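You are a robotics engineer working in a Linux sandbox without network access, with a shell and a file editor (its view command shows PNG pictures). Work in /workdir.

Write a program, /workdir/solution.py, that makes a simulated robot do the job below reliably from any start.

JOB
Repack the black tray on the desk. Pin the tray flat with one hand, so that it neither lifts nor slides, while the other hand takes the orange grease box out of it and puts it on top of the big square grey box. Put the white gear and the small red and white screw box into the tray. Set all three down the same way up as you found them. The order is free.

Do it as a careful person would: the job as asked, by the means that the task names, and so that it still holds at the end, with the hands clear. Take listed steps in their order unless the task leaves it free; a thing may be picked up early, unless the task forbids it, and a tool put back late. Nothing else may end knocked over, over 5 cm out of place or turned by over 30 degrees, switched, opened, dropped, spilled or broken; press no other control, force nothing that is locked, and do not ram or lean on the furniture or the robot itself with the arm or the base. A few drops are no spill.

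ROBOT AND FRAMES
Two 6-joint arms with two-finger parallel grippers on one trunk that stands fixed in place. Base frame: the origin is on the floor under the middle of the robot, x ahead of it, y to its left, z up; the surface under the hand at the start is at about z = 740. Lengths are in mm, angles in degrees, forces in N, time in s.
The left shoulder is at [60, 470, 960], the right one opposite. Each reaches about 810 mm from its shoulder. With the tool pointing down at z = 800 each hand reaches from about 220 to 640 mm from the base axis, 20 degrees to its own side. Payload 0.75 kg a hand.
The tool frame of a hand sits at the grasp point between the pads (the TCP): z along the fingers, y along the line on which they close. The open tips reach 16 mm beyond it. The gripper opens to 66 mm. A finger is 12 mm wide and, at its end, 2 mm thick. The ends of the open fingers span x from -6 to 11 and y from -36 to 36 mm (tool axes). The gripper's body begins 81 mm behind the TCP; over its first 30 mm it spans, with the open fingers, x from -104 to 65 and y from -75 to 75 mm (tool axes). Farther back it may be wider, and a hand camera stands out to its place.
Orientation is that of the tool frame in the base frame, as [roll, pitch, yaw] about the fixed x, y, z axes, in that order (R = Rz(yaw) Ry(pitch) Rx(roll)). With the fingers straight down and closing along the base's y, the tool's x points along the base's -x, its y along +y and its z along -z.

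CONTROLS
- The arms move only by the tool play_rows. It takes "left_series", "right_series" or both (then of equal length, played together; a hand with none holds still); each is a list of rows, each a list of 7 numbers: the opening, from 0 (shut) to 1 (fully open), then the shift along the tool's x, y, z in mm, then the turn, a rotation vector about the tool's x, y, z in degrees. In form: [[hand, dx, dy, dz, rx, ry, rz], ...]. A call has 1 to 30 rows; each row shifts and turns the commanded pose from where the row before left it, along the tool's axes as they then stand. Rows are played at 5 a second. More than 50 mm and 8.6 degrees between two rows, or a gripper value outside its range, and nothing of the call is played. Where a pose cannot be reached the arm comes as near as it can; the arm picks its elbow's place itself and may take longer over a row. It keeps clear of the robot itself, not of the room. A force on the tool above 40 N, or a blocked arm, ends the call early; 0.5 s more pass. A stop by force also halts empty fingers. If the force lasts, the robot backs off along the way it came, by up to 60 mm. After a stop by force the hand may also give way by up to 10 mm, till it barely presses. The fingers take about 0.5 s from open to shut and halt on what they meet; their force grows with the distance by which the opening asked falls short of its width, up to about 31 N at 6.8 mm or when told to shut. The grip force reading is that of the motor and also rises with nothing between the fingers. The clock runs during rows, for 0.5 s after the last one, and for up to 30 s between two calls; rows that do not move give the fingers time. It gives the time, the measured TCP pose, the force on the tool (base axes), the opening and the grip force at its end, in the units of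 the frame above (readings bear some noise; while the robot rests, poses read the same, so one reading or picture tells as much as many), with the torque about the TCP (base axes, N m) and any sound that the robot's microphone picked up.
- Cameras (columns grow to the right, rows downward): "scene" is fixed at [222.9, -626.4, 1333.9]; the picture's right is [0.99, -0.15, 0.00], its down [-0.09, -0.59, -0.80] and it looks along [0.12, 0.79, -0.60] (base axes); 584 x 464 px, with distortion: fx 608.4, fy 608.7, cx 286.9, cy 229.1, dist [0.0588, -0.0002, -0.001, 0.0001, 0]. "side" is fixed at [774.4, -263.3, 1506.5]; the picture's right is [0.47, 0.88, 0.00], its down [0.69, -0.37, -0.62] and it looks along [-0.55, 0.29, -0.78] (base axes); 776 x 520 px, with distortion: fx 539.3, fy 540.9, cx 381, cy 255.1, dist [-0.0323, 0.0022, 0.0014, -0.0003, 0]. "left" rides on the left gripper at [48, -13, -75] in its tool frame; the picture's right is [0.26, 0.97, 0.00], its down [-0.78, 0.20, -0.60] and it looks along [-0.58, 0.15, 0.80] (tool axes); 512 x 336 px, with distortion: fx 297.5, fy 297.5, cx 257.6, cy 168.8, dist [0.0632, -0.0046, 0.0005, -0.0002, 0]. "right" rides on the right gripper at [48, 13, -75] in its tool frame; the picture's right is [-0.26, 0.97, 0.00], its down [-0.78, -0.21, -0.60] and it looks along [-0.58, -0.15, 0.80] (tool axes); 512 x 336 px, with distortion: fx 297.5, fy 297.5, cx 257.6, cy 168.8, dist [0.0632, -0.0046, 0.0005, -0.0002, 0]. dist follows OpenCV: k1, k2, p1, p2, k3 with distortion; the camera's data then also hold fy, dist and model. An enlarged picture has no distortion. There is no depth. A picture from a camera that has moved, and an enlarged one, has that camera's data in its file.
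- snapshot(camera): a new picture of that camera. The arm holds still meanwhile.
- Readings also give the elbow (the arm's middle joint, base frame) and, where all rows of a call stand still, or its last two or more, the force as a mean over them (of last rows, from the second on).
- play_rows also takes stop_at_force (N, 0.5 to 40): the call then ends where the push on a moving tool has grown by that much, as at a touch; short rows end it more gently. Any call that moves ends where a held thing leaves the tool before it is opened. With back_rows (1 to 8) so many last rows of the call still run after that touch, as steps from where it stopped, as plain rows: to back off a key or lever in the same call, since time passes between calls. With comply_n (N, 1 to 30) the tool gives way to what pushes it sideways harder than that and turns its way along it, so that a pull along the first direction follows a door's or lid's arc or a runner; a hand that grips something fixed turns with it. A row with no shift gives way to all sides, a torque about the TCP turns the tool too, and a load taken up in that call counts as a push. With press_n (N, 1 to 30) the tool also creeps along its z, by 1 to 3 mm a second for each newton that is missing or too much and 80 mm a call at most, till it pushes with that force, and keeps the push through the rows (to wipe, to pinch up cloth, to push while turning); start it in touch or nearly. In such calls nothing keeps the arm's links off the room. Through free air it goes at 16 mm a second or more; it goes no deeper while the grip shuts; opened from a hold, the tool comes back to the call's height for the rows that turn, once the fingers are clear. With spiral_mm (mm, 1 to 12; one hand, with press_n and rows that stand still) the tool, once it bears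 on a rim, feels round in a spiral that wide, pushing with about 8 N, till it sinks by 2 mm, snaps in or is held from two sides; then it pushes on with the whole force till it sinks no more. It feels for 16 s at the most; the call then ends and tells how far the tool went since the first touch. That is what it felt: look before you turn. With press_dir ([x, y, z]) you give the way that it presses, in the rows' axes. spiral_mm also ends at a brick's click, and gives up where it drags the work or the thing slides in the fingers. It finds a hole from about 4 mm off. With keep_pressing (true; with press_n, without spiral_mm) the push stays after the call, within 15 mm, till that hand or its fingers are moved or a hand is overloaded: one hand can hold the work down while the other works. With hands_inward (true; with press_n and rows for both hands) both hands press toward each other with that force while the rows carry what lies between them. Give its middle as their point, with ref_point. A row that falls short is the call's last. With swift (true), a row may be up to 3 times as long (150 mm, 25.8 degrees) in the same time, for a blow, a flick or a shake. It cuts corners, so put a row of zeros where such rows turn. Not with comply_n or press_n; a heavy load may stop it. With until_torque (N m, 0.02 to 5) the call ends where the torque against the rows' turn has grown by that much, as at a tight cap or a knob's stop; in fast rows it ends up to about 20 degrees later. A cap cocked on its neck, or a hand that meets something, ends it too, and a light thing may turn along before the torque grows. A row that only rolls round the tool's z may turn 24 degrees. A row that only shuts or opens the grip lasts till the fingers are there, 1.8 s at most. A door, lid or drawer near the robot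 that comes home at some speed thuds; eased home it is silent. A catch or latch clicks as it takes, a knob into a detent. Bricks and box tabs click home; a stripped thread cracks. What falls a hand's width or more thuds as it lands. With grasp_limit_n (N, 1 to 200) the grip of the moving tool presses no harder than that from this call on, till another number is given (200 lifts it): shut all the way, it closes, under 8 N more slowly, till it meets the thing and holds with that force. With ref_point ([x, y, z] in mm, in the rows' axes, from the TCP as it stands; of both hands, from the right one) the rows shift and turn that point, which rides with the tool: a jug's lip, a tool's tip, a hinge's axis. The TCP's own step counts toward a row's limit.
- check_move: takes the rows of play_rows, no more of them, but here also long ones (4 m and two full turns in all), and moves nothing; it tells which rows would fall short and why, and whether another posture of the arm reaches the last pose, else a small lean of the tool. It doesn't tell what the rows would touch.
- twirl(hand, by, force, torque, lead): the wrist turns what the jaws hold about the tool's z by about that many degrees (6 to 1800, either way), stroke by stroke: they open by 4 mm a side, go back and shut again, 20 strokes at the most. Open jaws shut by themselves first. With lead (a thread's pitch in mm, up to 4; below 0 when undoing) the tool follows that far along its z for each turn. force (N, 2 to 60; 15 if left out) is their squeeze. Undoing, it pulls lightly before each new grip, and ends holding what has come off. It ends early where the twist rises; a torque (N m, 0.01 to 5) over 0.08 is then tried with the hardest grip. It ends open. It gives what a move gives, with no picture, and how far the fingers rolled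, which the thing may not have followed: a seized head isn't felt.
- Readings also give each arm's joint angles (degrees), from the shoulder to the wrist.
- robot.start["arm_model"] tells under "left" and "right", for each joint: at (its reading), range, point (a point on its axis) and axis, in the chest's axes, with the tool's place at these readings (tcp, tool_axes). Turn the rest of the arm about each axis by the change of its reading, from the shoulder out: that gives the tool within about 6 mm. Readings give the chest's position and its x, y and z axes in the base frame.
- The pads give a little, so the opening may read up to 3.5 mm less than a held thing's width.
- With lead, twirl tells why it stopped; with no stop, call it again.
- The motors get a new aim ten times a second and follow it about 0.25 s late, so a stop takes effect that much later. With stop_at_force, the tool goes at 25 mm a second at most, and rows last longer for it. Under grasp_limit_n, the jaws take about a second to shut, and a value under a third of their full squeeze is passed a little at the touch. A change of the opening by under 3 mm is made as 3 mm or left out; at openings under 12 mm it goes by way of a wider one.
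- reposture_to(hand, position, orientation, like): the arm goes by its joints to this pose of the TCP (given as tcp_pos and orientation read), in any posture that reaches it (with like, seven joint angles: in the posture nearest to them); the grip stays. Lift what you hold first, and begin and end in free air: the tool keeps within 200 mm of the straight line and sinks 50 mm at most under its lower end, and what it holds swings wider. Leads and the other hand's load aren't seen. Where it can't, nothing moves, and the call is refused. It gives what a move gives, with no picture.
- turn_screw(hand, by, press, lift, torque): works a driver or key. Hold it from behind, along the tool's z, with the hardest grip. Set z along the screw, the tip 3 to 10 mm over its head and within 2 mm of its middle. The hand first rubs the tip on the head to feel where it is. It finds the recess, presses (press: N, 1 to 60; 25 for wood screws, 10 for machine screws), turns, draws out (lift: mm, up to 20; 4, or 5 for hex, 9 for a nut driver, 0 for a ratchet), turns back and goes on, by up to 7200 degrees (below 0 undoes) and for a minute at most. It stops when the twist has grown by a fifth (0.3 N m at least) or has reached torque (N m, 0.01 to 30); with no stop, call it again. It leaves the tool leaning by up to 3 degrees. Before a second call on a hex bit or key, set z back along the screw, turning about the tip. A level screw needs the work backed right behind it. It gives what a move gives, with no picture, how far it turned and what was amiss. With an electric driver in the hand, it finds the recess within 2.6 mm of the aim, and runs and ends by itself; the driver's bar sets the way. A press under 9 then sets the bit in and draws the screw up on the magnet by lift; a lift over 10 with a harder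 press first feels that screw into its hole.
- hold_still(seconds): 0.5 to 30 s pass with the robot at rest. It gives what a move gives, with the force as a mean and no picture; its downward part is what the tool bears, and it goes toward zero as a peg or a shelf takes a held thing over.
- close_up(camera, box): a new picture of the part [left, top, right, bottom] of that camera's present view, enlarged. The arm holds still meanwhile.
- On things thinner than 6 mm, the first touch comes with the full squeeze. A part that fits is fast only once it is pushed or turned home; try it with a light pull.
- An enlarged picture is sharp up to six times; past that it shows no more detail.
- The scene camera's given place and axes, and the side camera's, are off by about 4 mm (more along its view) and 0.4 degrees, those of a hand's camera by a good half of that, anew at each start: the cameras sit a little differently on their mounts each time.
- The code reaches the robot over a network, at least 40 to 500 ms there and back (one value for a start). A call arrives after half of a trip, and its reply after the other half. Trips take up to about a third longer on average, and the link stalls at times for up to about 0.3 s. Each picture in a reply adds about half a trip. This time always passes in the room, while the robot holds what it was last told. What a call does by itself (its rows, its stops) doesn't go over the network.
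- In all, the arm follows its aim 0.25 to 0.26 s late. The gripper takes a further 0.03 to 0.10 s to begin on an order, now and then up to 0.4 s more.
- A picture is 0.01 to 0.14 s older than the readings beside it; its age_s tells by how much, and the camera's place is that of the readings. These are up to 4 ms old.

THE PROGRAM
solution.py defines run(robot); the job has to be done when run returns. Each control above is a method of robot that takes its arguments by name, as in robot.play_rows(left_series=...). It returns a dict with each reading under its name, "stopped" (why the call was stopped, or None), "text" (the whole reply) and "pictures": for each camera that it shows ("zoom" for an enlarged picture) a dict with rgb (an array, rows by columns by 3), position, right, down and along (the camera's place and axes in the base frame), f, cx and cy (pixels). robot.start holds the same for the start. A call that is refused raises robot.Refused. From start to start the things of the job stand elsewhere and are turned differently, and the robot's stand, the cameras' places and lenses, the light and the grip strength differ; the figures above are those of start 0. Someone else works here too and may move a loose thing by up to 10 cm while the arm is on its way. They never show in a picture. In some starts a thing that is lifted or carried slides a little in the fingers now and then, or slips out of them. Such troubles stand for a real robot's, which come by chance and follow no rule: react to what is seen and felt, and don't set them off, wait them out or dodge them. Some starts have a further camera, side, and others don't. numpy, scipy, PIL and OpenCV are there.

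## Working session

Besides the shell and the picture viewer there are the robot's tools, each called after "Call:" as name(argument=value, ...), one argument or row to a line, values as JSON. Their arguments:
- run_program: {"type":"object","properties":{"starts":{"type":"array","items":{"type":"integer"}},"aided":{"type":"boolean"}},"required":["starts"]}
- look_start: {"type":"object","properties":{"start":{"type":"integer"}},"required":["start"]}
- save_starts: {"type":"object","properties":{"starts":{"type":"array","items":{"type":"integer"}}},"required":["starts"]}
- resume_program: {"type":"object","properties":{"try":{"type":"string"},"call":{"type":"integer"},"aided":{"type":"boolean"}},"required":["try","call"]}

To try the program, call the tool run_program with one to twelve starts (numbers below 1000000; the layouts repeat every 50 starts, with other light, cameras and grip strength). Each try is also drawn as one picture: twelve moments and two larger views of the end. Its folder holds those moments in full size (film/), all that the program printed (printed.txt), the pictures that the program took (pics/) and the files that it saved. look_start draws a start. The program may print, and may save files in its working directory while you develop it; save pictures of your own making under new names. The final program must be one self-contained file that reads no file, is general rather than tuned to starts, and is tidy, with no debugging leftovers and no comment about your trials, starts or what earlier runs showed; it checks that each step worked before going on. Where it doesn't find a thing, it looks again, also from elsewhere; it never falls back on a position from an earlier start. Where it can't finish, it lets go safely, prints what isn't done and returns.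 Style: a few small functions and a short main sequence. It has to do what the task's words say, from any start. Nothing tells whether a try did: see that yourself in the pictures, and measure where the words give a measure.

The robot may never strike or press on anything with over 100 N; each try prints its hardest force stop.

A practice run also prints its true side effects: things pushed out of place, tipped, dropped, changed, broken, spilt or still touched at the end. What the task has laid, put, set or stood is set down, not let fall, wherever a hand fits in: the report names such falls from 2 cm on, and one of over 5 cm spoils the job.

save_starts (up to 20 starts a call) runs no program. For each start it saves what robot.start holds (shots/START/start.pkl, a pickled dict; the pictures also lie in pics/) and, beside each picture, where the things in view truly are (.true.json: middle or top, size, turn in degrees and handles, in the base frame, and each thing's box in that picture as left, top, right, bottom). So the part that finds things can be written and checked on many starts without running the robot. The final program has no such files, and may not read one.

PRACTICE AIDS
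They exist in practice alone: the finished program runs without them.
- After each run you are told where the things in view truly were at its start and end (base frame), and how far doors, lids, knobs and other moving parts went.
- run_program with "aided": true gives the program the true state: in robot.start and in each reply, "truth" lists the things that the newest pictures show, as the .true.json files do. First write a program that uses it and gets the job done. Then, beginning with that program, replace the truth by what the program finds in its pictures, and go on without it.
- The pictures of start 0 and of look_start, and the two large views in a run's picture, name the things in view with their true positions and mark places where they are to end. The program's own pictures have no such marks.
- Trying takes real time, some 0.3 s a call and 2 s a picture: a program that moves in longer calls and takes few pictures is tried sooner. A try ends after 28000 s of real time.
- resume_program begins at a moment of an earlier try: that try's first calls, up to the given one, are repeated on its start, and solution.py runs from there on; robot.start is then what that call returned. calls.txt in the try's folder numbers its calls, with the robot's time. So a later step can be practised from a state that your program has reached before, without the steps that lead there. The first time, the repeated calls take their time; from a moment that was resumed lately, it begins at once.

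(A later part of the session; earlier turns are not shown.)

View /workdir/dev/v.png

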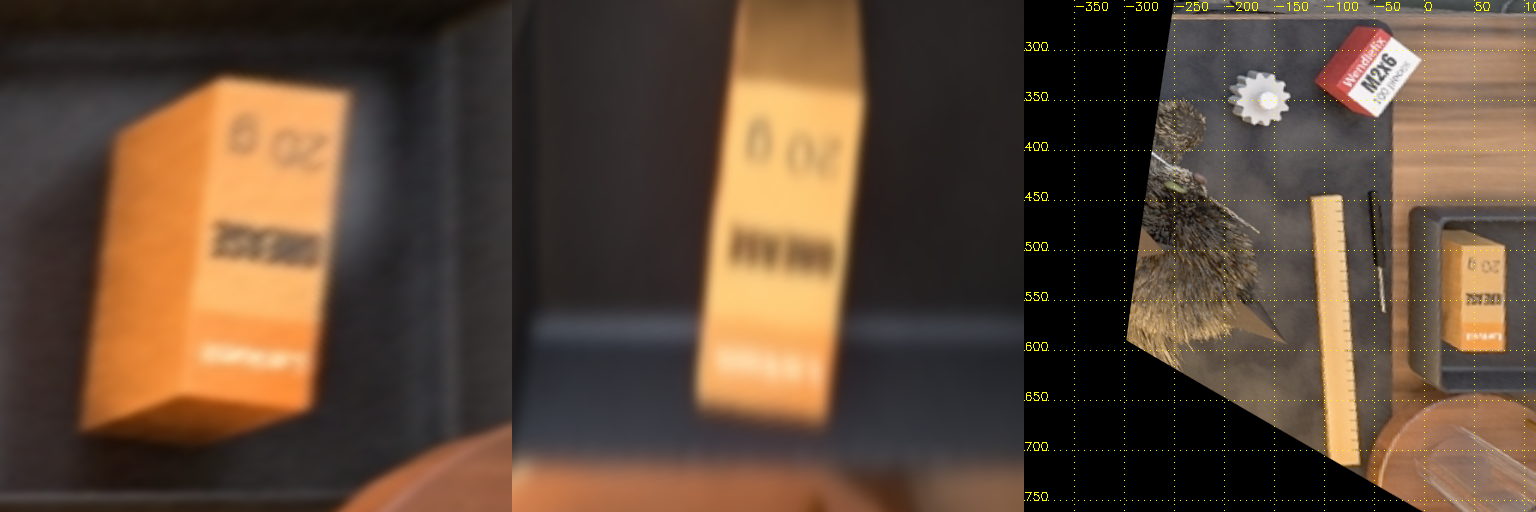

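```bash
cd /workdir/dev; wc -l p/*.py; cat p/a_geo.py p/b_vis.py
```

```text
  169 p/a_geo.py
  297 p/b_vis.py
  199 p/c_arm.py
  178 p/d_plan.py
  288 p/e_job.py
 1131 total
"""Repack the tray: pin it, move the grease box onto the grey box, put the gear and the screw box in.

Lengths are in mm, angles in degrees. A pose of a hand is [x, y, z, heading, lean, tilt]: the
fingers hang down, close across the heading, and swing toward the heading by the tilt.
"""
from copy import copy, deepcopy
from dataclasses import dataclass, replace
from functools import cached_property

import cv2
import numpy as np
from scipy.spatial.distance import cdist
from scipy.spatial.transform import Rotation

DESK = 740.
OPEN = 66.
TIPS = 16.      # beyond the TCP
UP = np.array([0, 0, 1., 0, 0, 0])
CROSS = {name: np.cross(np.eye(3), axis) for name, axis in zip('XYZ', np.eye(3))}


class Setback(Exception):
    """A step did not work."""


class Overload(Setback):
    """A force stopped a hand."""


# ---------------------------------------------------------------- shapes

def rot(axes, *angles):
    """Rotation matrices for turns about the named axes in a row; the angles may be arrays."""
    R = np.eye(3)
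    for axis, angle in zip(axes, angles):
        K, a = CROSS[axis], np.radians(angle)[..., None, None]
        R = R @ (np.eye(3) + np.sin(a) * K + (1 - np.cos(a)) * (K @ K))
    return R


def tool_axes(pose):
    return rot('ZXY', pose[..., 3], pose[..., 4], 180 - pose[..., 5])


def pose_of(tcp, axes):
    heading, lean, pitch = Rotation.from_matrix(axes.reshape(-1, 3, 3)).as_euler('ZXY', degrees=True).T.reshape(3, *tcp.shape[:-1])
    return np.concatenate([tcp, np.stack([heading, lean, wrap(180 - pitch)], -1)], -1)


def wrap(angle, period=360):
    return (angle + period / 2) % period - period / 2


def grid(*values):
    """All combinations of the values, one to a row."""
    return np.stack(np.meshgrid(*values, indexing='ij'), -1).reshape(-1, len(values)).astype(float)


@dataclass(frozen=True)
class Block:
    """A prism with rounded corners, hollow if it has a wall. Its own axes start in the middle of its foot."""
    size: tuple
    x: float = 0.
    y: float = 0.
    foot: float = DESK
    yaw: float = 0.
    corner: float = 0.
    wall: float = 0.
    name: str = ''
    lean: float = 0.
    tilt: float = 0.

    @cached_property
    def axes(self):
        return rot('ZXY', self.yaw, self.lean, self.tilt)

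    @property
    def origin(self):
        return np.array([self.x, self.y, self.foot])

    @property
    def top(self):
        return self.foot + self.size[2]

    @property
    def dip(self):
        """How far its lowest corner lies under the middle of its foot."""
        return np.abs(self.axes[2, :2]) @ self.size[:2] / 2

    @property
    def seat(self):
        """The height at which things stand in or on it."""
        return self.foot + (self.wall or self.size[2])

    def place(self, points):
        return points @ self.axes.T + self.origin

    def local(self, points):
        return (points - self.origin) @ self.axes

    def place_hand(self, holds):
        return pose_of(self.place(holds[..., :3]), self.axes @ tool_axes(holds))

    def local_hand(self, poses):
        return pose_of(self.local(poses[..., :3]), self.axes.T @ tool_axes(poses))

    def held_at(self, pose, hold):
        """Where it is when a hand at this pose has this hold on it."""
        axes = tool_axes(pose) @ tool_axes(hold).T
        yaw, lean, tilt = Rotation.from_matrix(axes).as_euler('ZXY', degrees=True)
        x, y, foot = pose[:3] - axes @ hold[:3]
        return replace(self, x=x, y=y, foot=foot, yaw=yaw, lean=lean, tilt=tilt)

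    def corners(self):
        return grid([-.5, 0, .5], [-.5, 0, .5], [0, 1]) * self.size

    def margin(self, q):
        """How far points in its own axes lie outside its footprint."""
        u, v = (np.abs(q[..., k]) - self.size[k] / 2 + self.corner for k in range(2))
        return np.hypot(np.maximum(u, 0), np.maximum(v, 0)) + np.minimum(np.maximum(u, v), 0) - self.corner

    def outside(self, points):
        return self.margin(self.local(points))

    def distance(self, points):
        q = self.local(points)
        u = np.abs(self.margin(q) + self.wall / 2) - self.wall / 2 if self.wall else self.margin(q)
        v = np.maximum(-q[..., 2], q[..., 2] - self.size[2])
        return np.hypot(np.maximum(u, 0), np.maximum(v, 0)) + np.minimum(np.maximum(u, v), 0)


@dataclass
class Balls:
    centres: np.ndarray
    radii: np.ndarray
    name: str = 'arm'

    def grown(self, margin):
        return replace(self, radii=self.radii + margin)

    def distance(self, p):
        radii = np.broadcast_to(self.radii, self.centres.shape[:-1]).ravel()
        return (cdist(p.reshape(-1, 3), self.centres.reshape(-1, 3)) - radii).min(1).reshape(p.shape[:-1])


TRAY, GREASE, GREY, SCREWS, GEAR = 'tray', 'grease box', 'grey box', 'screw box', 'gear'
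SHAPES = {GREY: Block((115, 115, 40), name=GREY),
          SCREWS: Block((70, 50, 25), foot=DESK + 3, name=SCREWS),
          GREASE: Block((40, 100, 34), foot=DESK + 4, name=GREASE),
          GEAR: Block((52, 52, 12), foot=DESK + 3, corner=26, name=GEAR),
          TRAY: Block((195, 170, 32), corner=10, wall=4, name=TRAY)}


def furniture(tray):
    """Zones to keep out of. The robot's stand varies, so most are measured from the middle of the tray's far wall."""
    x, y = tray.place(tray.corners())[:, 0].max(), tray.y

    def zone(x0, x1, y0, y1, top, corner=0, foot=DESK):
        return Block((x1 - x0, y1 - y0, top - foot), x + (x0 + x1) / 2, y + (y0 + y1) / 2, foot, 0, corner)
    return [Block((3000, 3000, 100), foot=DESK - 100),                  # desk
            Block((440, 1230, 55), -35, 0, 780),                        # the robot's platform
            zone(-146, 245, 123, 470, 1300),                            # printer
            zone(-188, -130, 150, 190, 1110, foot=980),                 # its handle
            zone(-165, 260, 106, 480, 785),                             # its plinth
            zone(10, 210, -141, 59, 905, 100),                          # whisky stand
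            zone(45, 175, -106, 24, 1130, 65),                          # decanter
            zone(-290, -120, -512, -342, 960, 85),                      # plush cat: head,
            zone(-300, -25, -1000, -362, 900, 80),                      # body
            zone(-350, -245, -447, -322, 790, 40)]                      # and paw


# ---------------------------------------------------------------- seeing

# The upper faces as patches (half width, from, to, colour), and the mix of colours that shows each best.
FACES = {GREY: [(58, -58, 58, (212, 200, 180)), (58, 26, 58, (142, 146, 150)), (47, 32, 49, (190, 190, 190)),
                (49, -15, 15, (100, 95, 88)), (44, -46, -28, (180, 170, 153))],
         GREASE: [(20, -50, 50, (232, 155, 80)), (20, 22, 50, (243, 130, 52)), (17, -6, 6, (125, 90, 55)),
                  (15, -38, -25, (205, 140, 78))],
         SCREWS: [(35, -25, 25, (245, 240, 230)), (35, 11, 25, (210, 100, 95)), (20, -8, 8, (125, 122, 118)),
                  (25, -19, -12, (210, 205, 197))],
         GEAR: [(26, -26, 26, (225, 218, 205))]}
MIXES = {GREY: (0, .5, .5), GREASE: (1, 0, -.5), SCREWS: (0, 1, 0), GEAR: (0, .5, .5), TRAY: (1, 0, -.5)}
PACKED = np.array([-62, 10, 0])     # the tray's middle, seen from a grease box that is packed along an end wall
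SYMMETRY = {GREY: 90, GREASE: 180, SCREWS: 180, GEAR: 30, TRAY: 180}
HANDS = 'left', 'right'

# What is unknown, and by how much: a camera's turn and shift on its mount; for a hand also the errors of
# its joint readings and the shift of its shoulder; and a thing's turn and place.
FIXED_CAMERA = [.4, .4, .4, 3.5, 3.5, 6]
HAND_CAMERA = [.25, .25, .25, 2.5, 2.5, 3.5] + [.6, .5, .6, 4, 1.8, 3] + [4, 4, 4]
DOUBTS = {'scene': FIXED_CAMERA, 'side': FIXED_CAMERA, **dict.fromkeys(HANDS, HAND_CAMERA), **dict.fromkeys(SHAPES, [1] * 6)}
SLOTS = {name: np.arange(end - len(DOUBTS[name]), end) for name, end in zip(DOUBTS, np.cumsum([*map(len, DOUBTS.values())]))}


class World:
    """One Gaussian over all that is unknown."""

    def __init__(self):
        root = np.diag(np.concatenate([*DOUBTS.values()]))
        for hand in HANDS:      # the readings of waist and forearm err in ways that nearly cancel at the fingertips
            root[SLOTS[hand][6], SLOTS[hand][9]] = -1.1
        self.mean, self.cov, self.known = np.zeros(len(root)), root @ root.T, set()

    def error(self, camera, state=None):
        return (self.mean if state is None else state)[SLOTS[camera]]

    def thing(self, name, state=None):
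        lean, tilt, yaw, x, y, lowest = (self.mean if state is None else state)[SLOTS[name]]
        thing = replace(SHAPES[name], x=x, y=y, yaw=yaw, lean=lean, tilt=tilt)
        return replace(thing, foot=lowest + thing.dip)

    def things(self, but=None):
        return [self.thing(name) for name in SHAPES if name in self.known and name != but]

    def put(self, thing, doubt, wobble=.05, height=1):
        """Forget what was known of a thing, and believe it to be here."""
        slot = SLOTS[thing.name]
        self.mean[slot] = thing.lean, thing.tilt, thing.yaw, thing.x, thing.y, thing.foot - thing.dip
        self.cov[slot], self.cov[:, slot] = 0, 0
        self.cov[slot, slot] = np.array([wobble, wobble, doubt, doubt, doubt, height])**2
        self.known.add(thing.name)

    def drift(self, hand, amount):
        """The errors of an arm's readings change a little as it moves, and more under a load."""
        slot = SLOTS[hand][6:]
        self.cov[slot, slot] += (amount * np.array([.3, .3, .3, 1, 1, 1, 3, 3, 3]))**2


class View:
    """A picture, with the parts of the robot that may stand in its way."""

    def __init__(self, world, camera, picture, arms):
        self.world, self.camera, self.picture = world, camera, picture
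        self.arm = next((copy(arm) for arm in arms if arm.name == camera), None)
        gain = np.clip(225 / np.percentile(picture['rgb'][..., 0], 98), 1, 1.4)
        self.image = cv2.GaussianBlur((picture['rgb'] * gain).astype(np.float32), (0, 0), .7)
        self.mount = picture['position'], np.array([picture[key] for key in ('right', 'down', 'along')]).T
        if self.arm:
            tcp, axes, _ = self.arm.forward(self.arm.q)
            self.mount = (self.mount[0] - tcp) @ axes, axes.T @ self.mount[1]
        hiding = [arm.shape() for arm in arms]
        self.hiding = Balls(self.local(np.vstack([b.centres for b in hiding])), np.hstack([b.radii for b in hiding]) + 1.5)

    def frame(self, state=None):
        """The camera's true place and axes."""
        error, (eye, axes) = self.world.error(self.camera, state), self.mount
        if self.arm:
            tcp, tool, _ = self.arm.truly(self.arm.q, state)
            eye, axes = tcp + tool @ eye, tool @ axes
        return eye + axes @ error[3:6], axes @ Rotation.from_rotvec(error[:3], degrees=True).as_matrix()

    def local(self, points, state=None):
        eye, axes = self.frame(state)
        return (points - eye) @ axes

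    def pixels(self, points, state=None):
        p, lens = self.local(points, state), self.picture
        u = p[..., :2] / np.maximum(p[..., 2:], 1)
        r = np.minimum((u * u).sum(-1, keepdims=True), 3)
        return u * (1 + lens['dist'][0] * r + lens['dist'][1] * r * r) * [lens['f'], lens['fy']] + [lens['cx'], lens['cy']]

    def colours(self, pixels):
        flat = pixels.reshape(len(pixels), -1, 2).astype(np.float32)
        return cv2.remap(self.image, flat, None, cv2.INTER_LINEAR, borderMode=cv2.BORDER_REPLICATE).reshape(*pixels.shape[:-1], 3)

    def shows(self, points, blocks=(), state=None):
        """Which points are in the picture and hidden neither by the robot nor by the blocks."""
        u, rays = self.pixels(points, state), self.local(points, state)
        seen = ((u > 3) & (u < np.array(self.image.shape[1::-1]) - 4)).all(-1)
        far = np.linalg.norm(rays, axis=-1, keepdims=True)
        centres, radii = self.hiding.centres, self.hiding.radii
        ahead = rays / far @ centres.T
        seen &= ~(((centres**2).sum(1) - ahead**2 < radii**2) & (ahead > radii) & (ahead < far)).any(-1)
        back = (self.frame(state)[0] - points) / far
        for block in blocks:
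            seen &= block.distance(points + np.multiply.outer(np.arange(3, 90, 3), back)).min(0) > -.2
        return seen


def smear(image, kernel):
    return cv2.filter2D(image.astype(np.float32), -1, kernel.astype(np.float32), borderType=cv2.BORDER_CONSTANT)


def slopes(image):
    """The gradient of a picture, as complex numbers."""
    down, right = np.gradient(cv2.GaussianBlur(image, (0, 0), .8), axis=(0, 1))
    return down + 1j * right


def overlap(field, pattern):
    return smear(field.real, pattern.real) + smear(field.imag, pattern.imag)


def paint(name, points):
    """How a thing and its surroundings look from above, at points in its own axes."""
    rgb = np.zeros(points.shape)
    for half, low, high, colour in FACES[name]:
        rgb[(np.abs(points[..., 0]) <= half) & (points[..., 1] >= low) & (points[..., 1] <= high)] = colour
    rgb[SHAPES[name].margin(points) > -2.5 * (name == GEAR)] = 80, 70, 60
    return rgb


def match_face(view, thing, ground, patch, yaws):
    """For each yaw, a map of how well the print on a thing's upper face fits."""
    def outlines(rgb):
        return slopes(np.sqrt(np.abs(rgb @ MIXES[thing.name])))
    rgb, seen = view.colours(view.pixels(ground)), view.shows(ground)
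    directions = seen * outlines(rgb) / np.hypot(np.abs(outlines(rgb)), .25)
    core = np.linalg.norm(patch, axis=-1) < min(thing.size[:2]) / 2.2
    mean = np.abs(smear(rgb * seen[..., None], core) / (smear(seen, core)[..., None] + 1e-3))
    cast = np.log((mean + 25) / (paint(thing.name, patch)[core].mean(0) + 25))
    likeness = np.exp(-cast.var(-1) / .25**2 - (cast.mean(-1) / .8)**2)
    for yaw in yaws:
        pattern = outlines(paint(thing.name, patch @ rot('Z', yaw)))
        yield likeness * overlap(directions, pattern / np.abs(pattern).sum())


def match_walls(view, tray, ground, patch, yaws):
    """For each yaw, a map of how well the upper and lower edges of the tray's walls fit round a dark floor."""
    others = view.world.things(but=TRAY)
    lines, bright = 0, 1
    for layer in ground, ground - [0, 0, tray.top - tray.seat]:
        rgb, seen = view.colours(view.pixels(layer)), view.shows(layer, others)
        slope = slopes(np.log(rgb + 10))
        lines += seen * (slope**2).mean(-1) / ((np.abs(slope)**2).mean(-1) + .04**2)
        bright = np.minimum(bright, seen * np.maximum(rgb @ MIXES[TRAY] / 25 - 2, 0))
    for yaw in yaws:
        margin = tray.margin(patch @ rot('Z', yaw))
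        band, floor = np.exp(-(margin / 3 + 1)**2), margin < -6
        score = overlap(lines, band * (slopes(margin) / 3)**2 / band.sum() / 2) - smear(bright, floor / floor.sum())
        for box in others:      # of two near fits, take the one that has the grease box packed along a wall
            if box.name == GREASE and abs(wrap(box.yaw - yaw, 180)) < 5:
                score += .2 * np.exp(-((ground - box.place(PACKED))[..., :2]**2).sum(-1) / 6**2)
        yield score


def search(view, thing, reach):
    """Match a thing against the picture as if seen from above; yields the best places."""
    def square(half):
        return grid(*[np.arange(-half, half + 1) * 3] * 2, 0).reshape(2 * half + 1, -1, 3)
    rim = int(np.hypot(*thing.size[:2]) / 6) + 3
    rise = thing.axes[:, 2] * thing.size[2]
    ground = square(int(reach / 3) + rim) + thing.origin + rise
    yaws = {GEAR: [0], TRAY: np.arange(0, 180, 3)}.get(thing.name, np.arange(0, 360, 7.5))
    scores = np.array(list((match_walls if thing.wall else match_face)(view, thing, ground, square(rim), yaws)))
    scores, ground = scores[:, rim:-rim, rim:-rim], ground[rim:-rim, rim:-rim]
    for _ in range(1 if thing.wall else 3):
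        k, i, j = np.unravel_index(scores.argmax(), scores.shape)
        search.score = scores[k, i, j]; search.all = getattr(search, 'all', []) + [(scores[k, i, j], ground[i, j, 0], ground[i, j, 1], yaws[k])]
        if scores[k, i, j] > (.5 if thing.wall else .35):
            yield replace(thing, x=ground[i, j, 0] - rise[0], y=ground[i, j, 1] - rise[1], yaw=yaws[k])
        scores[:, np.linalg.norm(ground - ground[i, j], axis=-1) < 20] = 0


def edges(thing, eye):
    """Short pieces of a thing's upper and lower outline that can be seen from a point, clockwise in its own axes."""
    if thing.name == GEAR:
        angles = -(np.arange(0, 390, 30)[:, None] + [-10, -3.5, 3.5, 10]).ravel()[:49]
        teeth = np.resize([20.5, 26, 26, 20.5], (49, 1)) * rot('Z', angles)[..., 0] + [0, 0, thing.size[2]]
        return np.stack([teeth[:-1], teeth[1:]], 1)
    halves = [(thing.size[k % 2] / 2, thing.size[1 - k % 2] / 2 - thing.corner) for k in range(4)]
    lines = [np.linspace([a, b, 0], [a, -b, 0], int(b / 5) + 1) @ rot('Z', -90 * k) for k, (a, b) in enumerate(halves)]
    pieces = np.vstack([np.stack([line[:-1], line[1:]], 1) for line in lines])
    facing = np.cross(pieces[:, 1] - pieces[:, 0], thing.local(eye) - pieces[:, 0])[:, 2] > 0
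    if not thing.wall:
        return np.vstack([pieces + [0, 0, thing.size[2]], pieces[facing]])
    inner = pieces * (1 - 2 * thing.wall / np.array(thing.size))
    return np.vstack([(pieces + inner) / 2 + [0, 0, thing.size[2]], pieces[facing] + [0, 0, 1], inner[~facing] + [0, 0, thing.wall]])


def fit(view, world, guess):
    """Pull a thing's outline onto the picture's edges. Gives the share that fits and the new mean and covariance."""
    name = guess.name
    free = np.r_[SLOTS[view.camera], SLOTS[name]]
    prior, state = np.linalg.inv(world.cov), world.mean.copy()
    state[SLOTS[name][3:5]] = guess.x, guess.y
    state[SLOTS[name][2]] += wrap(guess.yaw - state[SLOTS[name][2]], SYMMETRY[name])
    pieces = edges(world.thing(name, state), view.frame()[0])

    def middles(state):
        return view.pixels(world.thing(name, state).place(pieces.mean(1)), state)
    for span in np.array([9, 6, 4, 2.5, 2]) * (.6 if guess.corner else 1):
        thing = world.thing(name, state)
        points = thing.place(pieces)
        seen = view.shows(points.mean(1), world.things(but=name), state)
        start, end = np.moveaxis(view.pixels(points, state), 1, 0)
        normals = (end - start)[:, ::-1] * [1, -1] / (np.linalg.norm(end - start, axis=1, keepdims=True) + 1e-9)
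        scale = view.picture['f'] / np.linalg.norm(view.local(points.mean((0, 1)), state))
        offsets = np.linspace(-1.5, 1.5, 41) * max(span * scale, 2)
        across = normals[:, None, None]
        strips = np.linspace(start, end, 9, axis=1)[:, 1:-1, None] + offsets[:, None] * across
        step = np.sqrt(view.colours(strips + .8 * across)) - np.sqrt(view.colours(strips - .8 * across))
        strength = np.linalg.norm(step.mean(1), axis=-1) * (3 if name == TRAY else 1)
        peaks = (strength >= np.roll(strength, 1, 1)) & (strength >= np.roll(strength, -1, 1))
        best = (peaks * np.sqrt(strength) * np.exp(-(1.2 * offsets / offsets[-1])**2)).argmax(1)
        trust = seen * np.clip(strength[np.arange(len(best)), best] / 1.2, 0, 1)**2
        goals, noise = (start + end) / 2 + offsets[best, None] * normals, max(span * scale / 3, .7)
        now, J = middles(state), np.zeros((len(pieces), len(state)))
        for k in free:
            J[:, k] = ((middles(state + .02 * (np.arange(len(state)) == k)) - now) * normals).sum(1) / .02
        for _ in range(4):
            miss = ((goals - middles(state)) * normals).sum(1)
            weights = trust / (noise**2 + miss**2) / (10 if name == TRAY else 3)
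            cov = np.linalg.inv(J.T * weights @ J + prior)
            state = state + cov @ (J.T * weights @ miss - prior @ (state - world.mean))
    hits = trust * (np.abs(miss) < max(scale * (1 + guess.wall / 4), 1))
    fit.dbg = (start, end, seen, hits)
    return hits.sum() / max(seen.sum(), len(pieces) * (.6 if name == TRAY else .3)), state, cov


def mismatch(view, world, name, state):
    """How much the colours on a thing's upper face differ from its print, whichever way round it is."""
    thing, shape = world.thing(name, state), SHAPES[name]
    points = grid(*(np.arange(-side / 2, side / 2, 1.5) for side in shape.size[:2]), 0).reshape(-1, int(np.ceil(shape.size[1] / 1.5)), 3)
    face = thing.place(points + [0, 0, shape.size[2]])
    seen = view.shows(face, world.things(but=name) + [thing], state) & (shape.margin(points) < -2 - shape.corner / 5)
    if seen.mean() < .15:
        return .3 if np.linalg.norm(thing.origin - view.world.thing(name).origin) < 10 else 1

    def tones(rgb):
        blurred = cv2.GaussianBlur(np.dstack([rgb, seen]) * seen[..., None].astype(float), (0, 0), 2)[seen]
        return np.log(25 + blurred[:, :3] / blurred[:, 3:])
    actual = tones(view.colours(view.pixels(face, state)))
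    differences = [actual - tones(paint(name, points @ rot('Z', yaw))) for yaw in range(0, 360, max(SYMMETRY[name], 90))]
    return min(np.hypot(d.std(), d.mean() / 5) for d in differences)


def suppositions(view, guess):
    """Beliefs to start a fit from: the thing stands where it did, it was moved, the hand's error has changed, it lies askew."""
    known, by_hand = guess.name in view.world.known, view.camera in HANDS
    for rank, possible in enumerate([known, True, known and by_hand, by_hand and guess.name not in (TRAY, GREY)]):
        if possible:
            belief = deepcopy(view.world)
            if rank % 2:
                belief.put(guess, 40, *[12, 2.5] * (rank == 3))
            if rank == 2:
                belief.drift(view.camera, 1)
            yield rank - (not known), belief


def recognise(view, thing, reach):
    """Look for a thing within reach of where it is thought to be, and take in what the picture tells."""
    world, name, best = view.world, thing.name, (.6, None)
    for guess in search(view, thing, reach) if reach else [thing]:
        for rank, belief in suppositions(view, guess):
            turns = (0, 10, 20) if name == GEAR else (0,)
            share, mean, cov = max((fit(view, belief, replace(guess, yaw=guess.yaw + turn)) for turn in turns), key=lambda f: f[0])
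            surprise = (mean - belief.mean) @ np.linalg.solve(belief.cov, mean - belief.mean)
            wrong = 0 if name == TRAY else mismatch(view, belief, name, mean)
            recognise.dbg.append((getattr(search, 'score', 0) if reach else 0, rank, share, surprise, wrong))
            if share - wrong - .05 * rank > best[0] and surprise < 30:
                best = share - wrong - .05 * rank, (mean, cov, belief.known); recognise.fit = fit.dbg
            if best[0] > .76:
                break
        if best[0] > .7:
            break
    if best[1]:
        world.mean, world.cov, world.known = best[1]
    return bool(best[1])


def align(view, but=()):
    """Learn a camera's errors from the known boxes and the tray, as far as it shows them."""
    for thing in view.world.things():
        if thing.name not in (GEAR, *but) and view.shows(thing.place(thing.corners())).mean() > .6:
            recognise(view, view.world.thing(thing.name), 45)
```

```bash
cd /workdir/dev; cat p/c_arm.py p/d_plan.py
```

```text
# ---------------------------------------------------------------- arms

UPPER_ARM, FOREARM, TOOL, ELBOW_KINK = 305.85, 300., 200., 11.23
JOINT_RANGE = np.array([[-30, -70, 30, -160, 5, -172], [130, 70, 160, 160, 124, 172]])
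DEAD_BAND = np.array([.15, 1.15, .45, .17, .22, .17])      # how far each joint trails its command
BLOCKED = 12.                                               # the risk of a pose that hits something
STRAIGHT = 46.                                              # below this elbow angle, friction can stop the arm
PIN_FORCE = 8
STILL = [[0.] * 6]


def steps(tcp, axes):
    """The shifts and turns, in the tool's axes, from each pose to the next."""
    back = np.swapaxes(axes[:-1], 1, 2)
    return (back @ np.diff(tcp, axis=0)[..., None])[..., 0], Rotation.from_matrix(back @ axes[1:]).as_rotvec(degrees=True)


class Arm:
    def __init__(self, robot, world, name):
        self.robot, self.world, self.name = robot, world, name
        self.side = 1 if name == 'right' else -1
        self.shoulder = np.array([60., -470 * self.side, 960])
        self.slack, self.opening = np.zeros(6), OPEN
        self.partner, self.pushing = None, False
        self.held = self.hold = None       # the thing in the fingers, and the hand's pose in that thing's axes
        self.taken_at = None
        self.note(robot.start)

    def note(self, reply):
        """Take in the readings."""
        self.width = reply[self.name + '_gripper_width']
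        axes = Rotation.from_euler('xyz', reply[self.name + '_orientation'], degrees=True).as_matrix()
        self.q = self.inverse(np.array(reply[self.name + '_tcp_pos']), axes)

    def forward(self, q):
        """The TCP, the tool's axes and the elbow at these joint angles."""
        waist, shoulder, elbow, roll, pitch, spin = np.moveaxis(q, -1, 0)
        joint = self.shoulder + UPPER_ARM * rot('ZY', self.side * waist, shoulder + ELBOW_KINK)[..., 2]
        forearm = rot('ZY', self.side * waist, shoulder + elbow)
        axes = forearm @ rot('ZYZ', self.side * roll, pitch, self.side * spin)
        return joint + FOREARM * forearm[..., 2] + TOOL * axes[..., 2], axes, joint

    def inverse(self, tcp, axes):
        def acos(c):
            return np.degrees(np.arccos(np.clip(c, -1, 1)))

        def atan(y, x):
            return self.side * np.degrees(np.arctan2(y, x))
        wrist = tcp - TOOL * axes[..., 2] - self.shoulder
        d = np.linalg.norm(wrist, axis=-1)
        waist = atan(wrist[..., 1], wrist[..., 0])
        shoulder = acos(wrist[..., 2] / d) - acos((UPPER_ARM**2 + d**2 - FOREARM**2) / (2 * UPPER_ARM * d)) - ELBOW_KINK
        elbow = acos((d**2 - UPPER_ARM**2 - FOREARM**2) / (2 * UPPER_ARM * FOREARM)) + ELBOW_KINK
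        W = rot('YZ', -shoulder - elbow, -self.side * waist) @ axes
        return np.stack([waist, shoulder, elbow, atan(W[..., 1, 2], W[..., 0, 2]), acos(W[..., 2, 2]),
                         atan(W[..., 2, 1], -W[..., 2, 0])], -1)

    def truly(self, q, state=None):
        """The same as forward, with the errors of the readings allowed for."""
        error = self.world.error(self.name, state)
        tcp, axes, elbow = self.forward(q + error[6:12])
        return tcp + error[12:], axes, elbow

    def joints(self, poses):
        """The joint readings at which the hand truly has these poses."""
        error = self.world.error(self.name)
        return self.inverse(poses[..., :3] - error[12:], tool_axes(poses)) - error[6:12]

    def poses(self, q):
        return self.unwound(pose_of(*self.truly(q)[:2]))

    def pose(self):
        return self.poses(self.q)

    def unwound(self, poses):
        """The same poses with headings between which the wrist can turn."""
        wrist = poses[..., :3] - TOOL * tool_axes(poses)[..., 2] - self.shoulder
        ahead = np.degrees(np.arctan2(wrist[..., 1], wrist[..., 0]))
        poses = poses.copy()
        poses[..., 3] = ahead + wrap(poses[..., 3] - ahead)
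        return poses

    def balls(self, poses, width, load=()):
        """Balls that cover the fingers (the first 24), the hand, its load and the arm."""
        hand = [(a * (4 + .07 * s), b * (width / 2 + 1.5 + .18 * s), 16 - s, 1.5 + .18 * s)
                for s, a, b in grid([2, 12, 24, 38, 55, 72], [-1, 1], [-1, 1])]
        hand += [(x, y, -89, 15) for x, y in grid([-11, 7], np.linspace(-62, 62, 6))]
        hand += [(50, 13 * self.side, -82, 13), (30, 13 * self.side, -86, 9), (-88, -10, -117, 27), (-88, 10, -117, 27),
                 (-52, 0, -120, 22), (-12, 0, -122, 32), (0, 0, -160, 34), (0, 0, -205, 42)]
        hand = np.array(hand + [(*point, 0) for point in load])
        centres = poses[..., None, :3] + hand[:, :3] @ np.swapaxes(tool_axes(poses), -1, -2)
        tcp, axes, elbow = self.truly(self.joints(poses))
        links = [np.linspace(elbow, end, 6, axis=-2) for end in (tcp - TOOL * axes[..., 2], self.shoulder)]
        return Balls(np.concatenate([centres, *links], -2), np.r_[hand[:, 3], 45, 40, 36, 34, 34, 40, [50] * 6])

    def holds(self):
        return bool(self.held) and self.width > min(self.held.size[:2]) - 12

    def shape(self):
        return self.balls(self.pose(), self.width)

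    def risk(self, poses, width, obstacles, load=()):
        """Near 0 for a pose well clear of obstacles and joint limits, 1 for each graze, and steeply more beyond."""
        q = self.joints(poses)
        spare = np.minimum(q - JOINT_RANGE[0], JOINT_RANGE[1] - q).min(-1)
        balls = self.balls(poses[spare > 0], width, load)
        gaps = [1.5 * spare[spare > 0]]
        for obstacle in obstacles:
            gap = obstacle.distance(balls.centres) - balls.radii
            gaps += [gap[:, :12].min(1) + 3, gap[:, 12:].min(1) - 4]
        risk, gaps = 3 * BLOCKED - spare, np.array(gaps)
        risk[spare > 0] = np.where(gaps < 0, 1 - 2 * gaps, np.exp(-np.abs(gaps) / 8)).sum(0)
        return risk + np.exp((STRAIGHT - q[..., 2]) / 4).clip(0, BLOCKED / 2)

    def send(self, rows, **options):
        for k in range(0, len(rows), 30):
            reply = self.robot.play_rows(**{self.name + '_series': [[self.opening / OPEN, *row] for row in rows[k:k + 30]]}, **options)
            self.note(reply)
            self.partner.note(reply)
            if reply['stopped']:
                self.slack, self.partner.slack = np.zeros((2, 6))
                raise (Overload if 'force' in reply['stopped'] else Setback)(reply['stopped'])
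            if 'out of reach' in reply['text']:
                raise Setback(f'the {self.name} hand falls short')

    def move(self, corners, step=25, pressing=False):
        """Go straight from corner to corner."""
        corners = np.vstack([self.pose(), corners])
        self.follow(np.linspace(corners[:-1], corners[1:], 80, axis=1).reshape(-1, 6), step, pressing)

    def lead(self, path):
        """Commands that take the joints along a path, each led by its dead band."""
        yield self.q + self.slack
        for q, change in zip(path[1:], np.diff(path, axis=0)):
            self.slack = np.clip(self.slack + 8 * change, -DEAD_BAND, DEAD_BAND)
            yield q + self.slack

    def follow(self, poses, step, pressing=False, tries=8):
        """Go along a path at so many mm a row.

        As a stretched arm draws in, its friction can read as a force that stops it. It then goes on from there.
        """
        path = self.joints(poses)
        aims = np.array(list(self.lead(path)))
        shifts, turns = (np.linalg.norm(part, axis=1) for part in steps(*self.forward(aims)[:2]))
        rows = np.cumsum(np.r_[0, np.maximum(shifts, 4 * turns) / step])
        marks = np.linspace(0, rows[-1], int(rows[-1]) + 2)
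        aims = np.array([np.interp(marks, rows, angles) for angles in aims.T]).T
        self.world.drift(self.name, min(np.abs(path[-1] - path[0]).max() / 200, .15))
        try:
            self.send(np.hstack(steps(*self.forward(aims)[:2])).tolist() + STILL)
        except Overload:
            if pressing or not tries or self.q[2] > min(STRAIGHT + 5, path[-1, 2] + 1):
                raise
            if self.partner.pushing:
                self.partner.press_down()
            self.follow(np.vstack([self.pose(), poses[np.abs(path - self.q).max(1).argmin():]]), step, tries=tries - 1)
        if pressing:
            self.slack = aims[-1] - self.q

    def sink(self, pose, below=0):
        """Go down to a pose, or so far below it, in short steps. False if the hand is held up before."""
        while (height := self.pose()[2] - pose[2] + below) > 2.5:
            step = min(height, 9)
            self.move(pose + (height - below - step) * UP, 6, pressing=True)
            if step > 6 and height - (self.pose()[2] - pose[2] + below) < step / 3:
                return False
            if step < 6:
                break
        return True

    def push_direction(self):
        """Down, and a little toward the shoulder, since the arm gives way outward under an upward load."""
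        inward = (self.shoulder - self.pose()[:3]) * [1, 1, 0]
        return np.r_[.37 * inward / np.linalg.norm(inward), 0, 0, 0] - UP

    def press_down(self):
        """Press down until the hand sinks no more, and go on pressing until it rises."""
        self.pushing = True
        for _ in range(3):
            before, way = self.pose(), self.push_direction()[:3]
            self.send(STILL * 8, press_n=PIN_FORCE, press_dir=(way @ tool_axes(before)).tolist(), keep_pressing=True)
            if before[2] - self.pose()[2] < 1.5:
                break

    def rise(self, height):
        """Go up by so much, or back the way it pushed; a hand that was pressing down needs more than one go."""
        goal = self.pose() + height * (-self.push_direction() if self.pushing else UP)
        self.pushing = False
        for _ in range(3):
            if self.pose()[2] < goal[2] - min(8, height / 2):
                self.move(goal, 10)

    def grip(self, opening):
        if opening != self.opening:
            self.opening = opening
            self.send(STILL * 3)


# ---------------------------------------------------------------- planning

GRIPS = {GREASE: (40, 50, 18), SCREWS: (50, OPEN, 9), GEAR: (50, OPEN, 1.5)}   # width, opening, height of the tips
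BAYS = {SCREWS: 42, GEAR: -42}      # how far left of the tray's middle each is best put
RELAY = Block((220, 64, 3), 345, -25, yaw=-60)     # a strip of the desk that both hands reach
HEADROOM = 16                       # between a carried thing and the edge that it passes over
ELBOW_ROOM = 7                      # kept between the arms on top of the usual margin
LIFT = 45
LET_GO = 10                         # how far the fingers open to release
DICE = np.random.default_rng(0)


@dataclass
class Plan:
    risk: float
    arm: Arm = None
    grasp: np.ndarray = None
    landing: np.ndarray = None
    obstacles: list = None
    pin: np.ndarray = None
    path: np.ndarray = None


def by_risk(option):
    return option.risk


def effort(start, end):
    return np.linalg.norm((end - start) * [1, 1, 1, 1.5, 3, 3], axis=-1)


def route(arm, start, goal, obstacles, width, load=(), like=None):
    """A path, bent at random until it is clear, and how much riskier it is than its ends.

    A load goes in straight lines, so that it stays level; an empty hand goes by its joints.
    """
    ends = np.array([start, goal])
    inherent = np.linspace(*arm.risk(ends, width, obstacles, load), 37)
    spread = np.outer([0, 1, 1, 0], [50, 50, 10, 20, 0, 0] if len(load) else [8, 8, 10, 15, 15, 25])
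    best = np.linspace(*(ends if len(load) else arm.joints(ends)), 4)
    if like is not None:
        best[1:3] = like[48], like[96]
    blend = np.array([np.interp(np.linspace(0, 3, 145), range(4), corner) for corner in np.eye(4)]).T
    as_poses = np.asarray if len(load) else arm.poses
    for turn, scale in enumerate([0] + [1, .5, 1, .25] * 5):
        corners = best + scale * spread * DICE.normal(size=(30 if scale else 1, 4, 6))
        corners[0] = best
        paths = as_poses(blend[::4] @ corners)
        risks, strides = arm.risk(paths, width, obstacles, load), np.abs(np.diff(arm.joints(paths), axis=1))
        extra = (risks - inherent).max(1) + BLOCKED * (strides.max((1, 2)) > 35)
        k = np.argmin(extra + risks.mean(1) + strides.sum((1, 2)) / 500)
        best = corners[k]
        if extra[k] < .15 + turn**2 / 100:
            break
    return as_poses(blend @ best), extra[k]


def grasps(arm, thing):
    """Poses that take a thing across its narrow side, and how awkward each is."""
    turns = np.arange(0, 360, 30) if thing.corner else np.array([0, 180]) + 90 * (thing.size[1] > thing.size[0])
    slides = [0] if thing.corner else np.linspace(-1, 1, 5) * max(thing.size[:2]) / 5
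    leans = {GREASE: np.arange(-20, 21, 5), SCREWS: [-8, 0, 8], GEAR: [0]}[thing.name]
    slide, turn, lean, tilt = grid(slides, turns, leans, np.arange(-28, 43, 7)).T
    axes = rot('ZXY', turn, lean, 180 - tilt)
    tips = np.c_[slide[:, None] * rot('Z', turn)[:, :2, 0], GRIPS[thing.name][2] + 5.5 * np.abs(axes[:, 2, 0])]
    poses = thing.place_hand(np.c_[tips - TIPS * axes[..., 2], turn, lean, tilt])
    return arm.unwound(poses), np.abs(slide) / 150 + np.abs(lean) / 7 + (tilt / 70)**2


def hold_on(thing, grasp):
    """The hand's pose in a thing's axes, once the fingers have shut and squared it."""
    hold = thing.local_hand(grasp)
    square = hold * [1, 1, 1, 1, 0, 1]
    square[:3] += TIPS * (tool_axes(hold) - tool_axes(square))[:, 2]
    return square


def load_of(thing, hold):
    """The corners of a held thing in the tool's axes."""
    return (thing.corners() - hold[:3]) @ tool_axes(hold)


def spots(thing, target, neighbours):
    """Places (x, y, yaw) for a thing in or on the target, and how poor each is."""
    places = grid(*(np.linspace(-.3, .3, 11) * side for side in target.size[:2]), np.arange(0, 360, 15))
    places = np.c_[target.place(places * [1, 1, 0])[:, :2], places[:, 2] + target.yaw]
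    rims = places[:, None] + thing.corners()[::2] * (.85 if thing.corner else 1) @ rot('Z', -places[:, 2])
    gaps = np.min([-target.outside(rims) - target.wall] + [other.outside(rims) for other in neighbours], (0, 2))
    if target.wall:
        return places[gaps > 9], (np.exp((9 - gaps) / 5) + ((places[:, 1] - target.y - BAYS[thing.name]) / 35)**2)[gaps > 9]
    return places[gaps > 2], ((np.hypot(places[:, 0] - target.x, places[:, 1] - target.y) / 40)**2 + (8 - gaps) / 20)[gaps > 2]


def landing(arm, hold, thing, target, obstacles, near, stay=1 / 600):
    """The risk of the best pose in which to set down a held thing, and that pose."""
    places, poor = spots(thing, target, [other for other in obstacles if other.name in SHAPES and other.name != target.name])
    if not len(places):
        return BLOCKED, near
    tcp = rot('Z', places[:, 2]) @ hold[:3] + np.c_[places[:, :2], np.full(len(places), target.seat)]
    poses = arm.unwound(np.c_[tcp, hold[3:] + places[:, 2:] * [1, 0, 0]])
    risk = arm.risk(poses, GRIPS[thing.name][0] + LET_GO, obstacles) + poor + effort(near, poses) * stay
    return risk.min(), poses[risk.argmin()]


def options(arm, thing, target, obstacles):
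    """Ways for an arm to take a thing and set it on the target, as far as the two ends go."""
    poses, risk = grasps(arm, thing)
    risk += arm.risk(poses, GRIPS[thing.name][1], obstacles)
    risk[risk < BLOCKED] += arm.risk(poses[risk < BLOCKED] + LIFT * UP, GRIPS[thing.name][1], obstacles) / 2
    order = np.argsort(risk)[:np.sum(risk < min(risk.min() + 4, BLOCKED))]
    _, kinds = np.unique(poses[order, 5 if thing.corner else 3:].round(), axis=0, return_index=True)
    for k in order[np.sort(kinds)[:8]]:
        more, pose = landing(arm, hold_on(thing, poses[k]), thing, target, obstacles, poses[k])
        yield Plan(risk[k] + more, arm, poses[k], pose, obstacles)


def carriage(option, thing, target):
    """The route from above a plan's grasp to above its landing."""
    return route(option.arm, option.grasp + LIFT * UP, option.landing + clearance(target) * UP, option.obstacles,
                 GRIPS[thing.name][0], load_of(thing, hold_on(thing, option.grasp)))


def choose(candidates, thing, target):
    """The least risky plan, once the way between its ends is counted too."""
    best = Plan(BLOCKED)
    for option in sorted(candidates, key=by_risk)[:8]:
        if option.risk + .5 < best.risk:
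            option.path, extra = carriage(option, thing, target)
            option.risk += extra
            best = min(best, option, key=by_risk)
    return best


def plan(arms, thing, target, obstacles):
    return choose([option for arm in arms for option in options(arm, thing, target, obstacles)], thing, target)


def clearance(target):
    return max(target.top, DESK + 32) + HEADROOM - target.seat


def pins(arm, tray):
    """Poses with the shut fingers slanting into the tray and resting on its rim, and how unsure each is."""
    wall, along, inset, skew, slant, spin = grid(range(4), np.linspace(-1, 1, 9), [12, 19, 26], range(-60, 61, 20), [50, 60],
                                                 range(-120, 121, 30)).T
    depth, length = np.array(tray.size)[np.array([wall, wall + 1], int) % 2] / 2
    tips = rot('Z', 90 * wall) @ np.c_[inset - depth, along * (length - 14), tray.size[2] + 6 - inset / 3][..., None]
    axes = rot('ZYZ', 90 * wall + skew, 180 - slant, spin)
    return arm.unwound(pose_of(tray.place(tips[..., 0] - TIPS * axes[..., 2]), tray.axes @ axes)), 6 * np.exp(tray.margin(tips[..., 0]) / 8)


def plan_pinned(taker, pinner, thing, target, tray, obstacles):
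    """A pose for one arm on the tray's rim, and a plan for the other that keeps clear of it."""
    poses, risks = pins(pinner, tray)
    around = replace(thing, size=np.add(thing.size, [10, 10, 0]))
    risks += pinner.risk(poses - 10 * UP, 0, [other for other in obstacles if other.name != TRAY] + [around])
    order = np.argsort(risks)[:min(np.sum(risks < BLOCKED / 2), 400)]
    poses, risks = poses[order], risks[order] + pinner.risk(poses[order] + LIFT * UP, 0, obstacles) / 2
    arms = [pinner.balls(pose, 0).grown(ELBOW_ROOM) for pose in poses]
    free = list(options(taker, thing, target, obstacles))
    stages = np.array([[option.grasp, *carriage(option, thing, target)[0][::36], option.landing] for option in free]).reshape(-1, 7, 6)
    promise = risks + [(taker.risk(stages, GRIPS[thing.name][1], [arm]).clip(0, [BLOCKED, 6, 1, 1, 1, 1, 3]).sum(1)
                        + [option.risk for option in free]).min(initial=BLOCKED * 9) for arm in arms]
    return choose([replace(option, risk=option.risk + risks[k], pin=poses[k]) for k in np.argsort(promise)[:10]
                   for option in options(taker, thing, target, obstacles + [arms[k]])], thing, target)


def vantage(arm, thing, distance, obstacles):
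    """A pose from which the hand's camera sees a thing between and beyond the fingers."""
    heading, tilt, far = grid(np.arange(-180, 180, 20), [-10, 5, 20], np.array([.8, 1, 1.25, 1.6]) * distance).T
    poses = np.c_[np.zeros((len(far), 3)), heading, 0 * tilt, tilt]
    seen = [48, 13 * arm.side, -75] + far[:, None] * [-.47, -.12 * arm.side, .87]
    poses[:, :3] = [thing.x, thing.y, thing.top] - (tool_axes(poses) @ seen[..., None])[..., 0]
    poses = arm.unwound(poses)
    risk = arm.risk(poses, OPEN, obstacles) * 3 + effort(arm.pose(), poses) / 600 + np.abs(far / distance - 1) + tilt / 60
    return poses[risk.argmin()]
```

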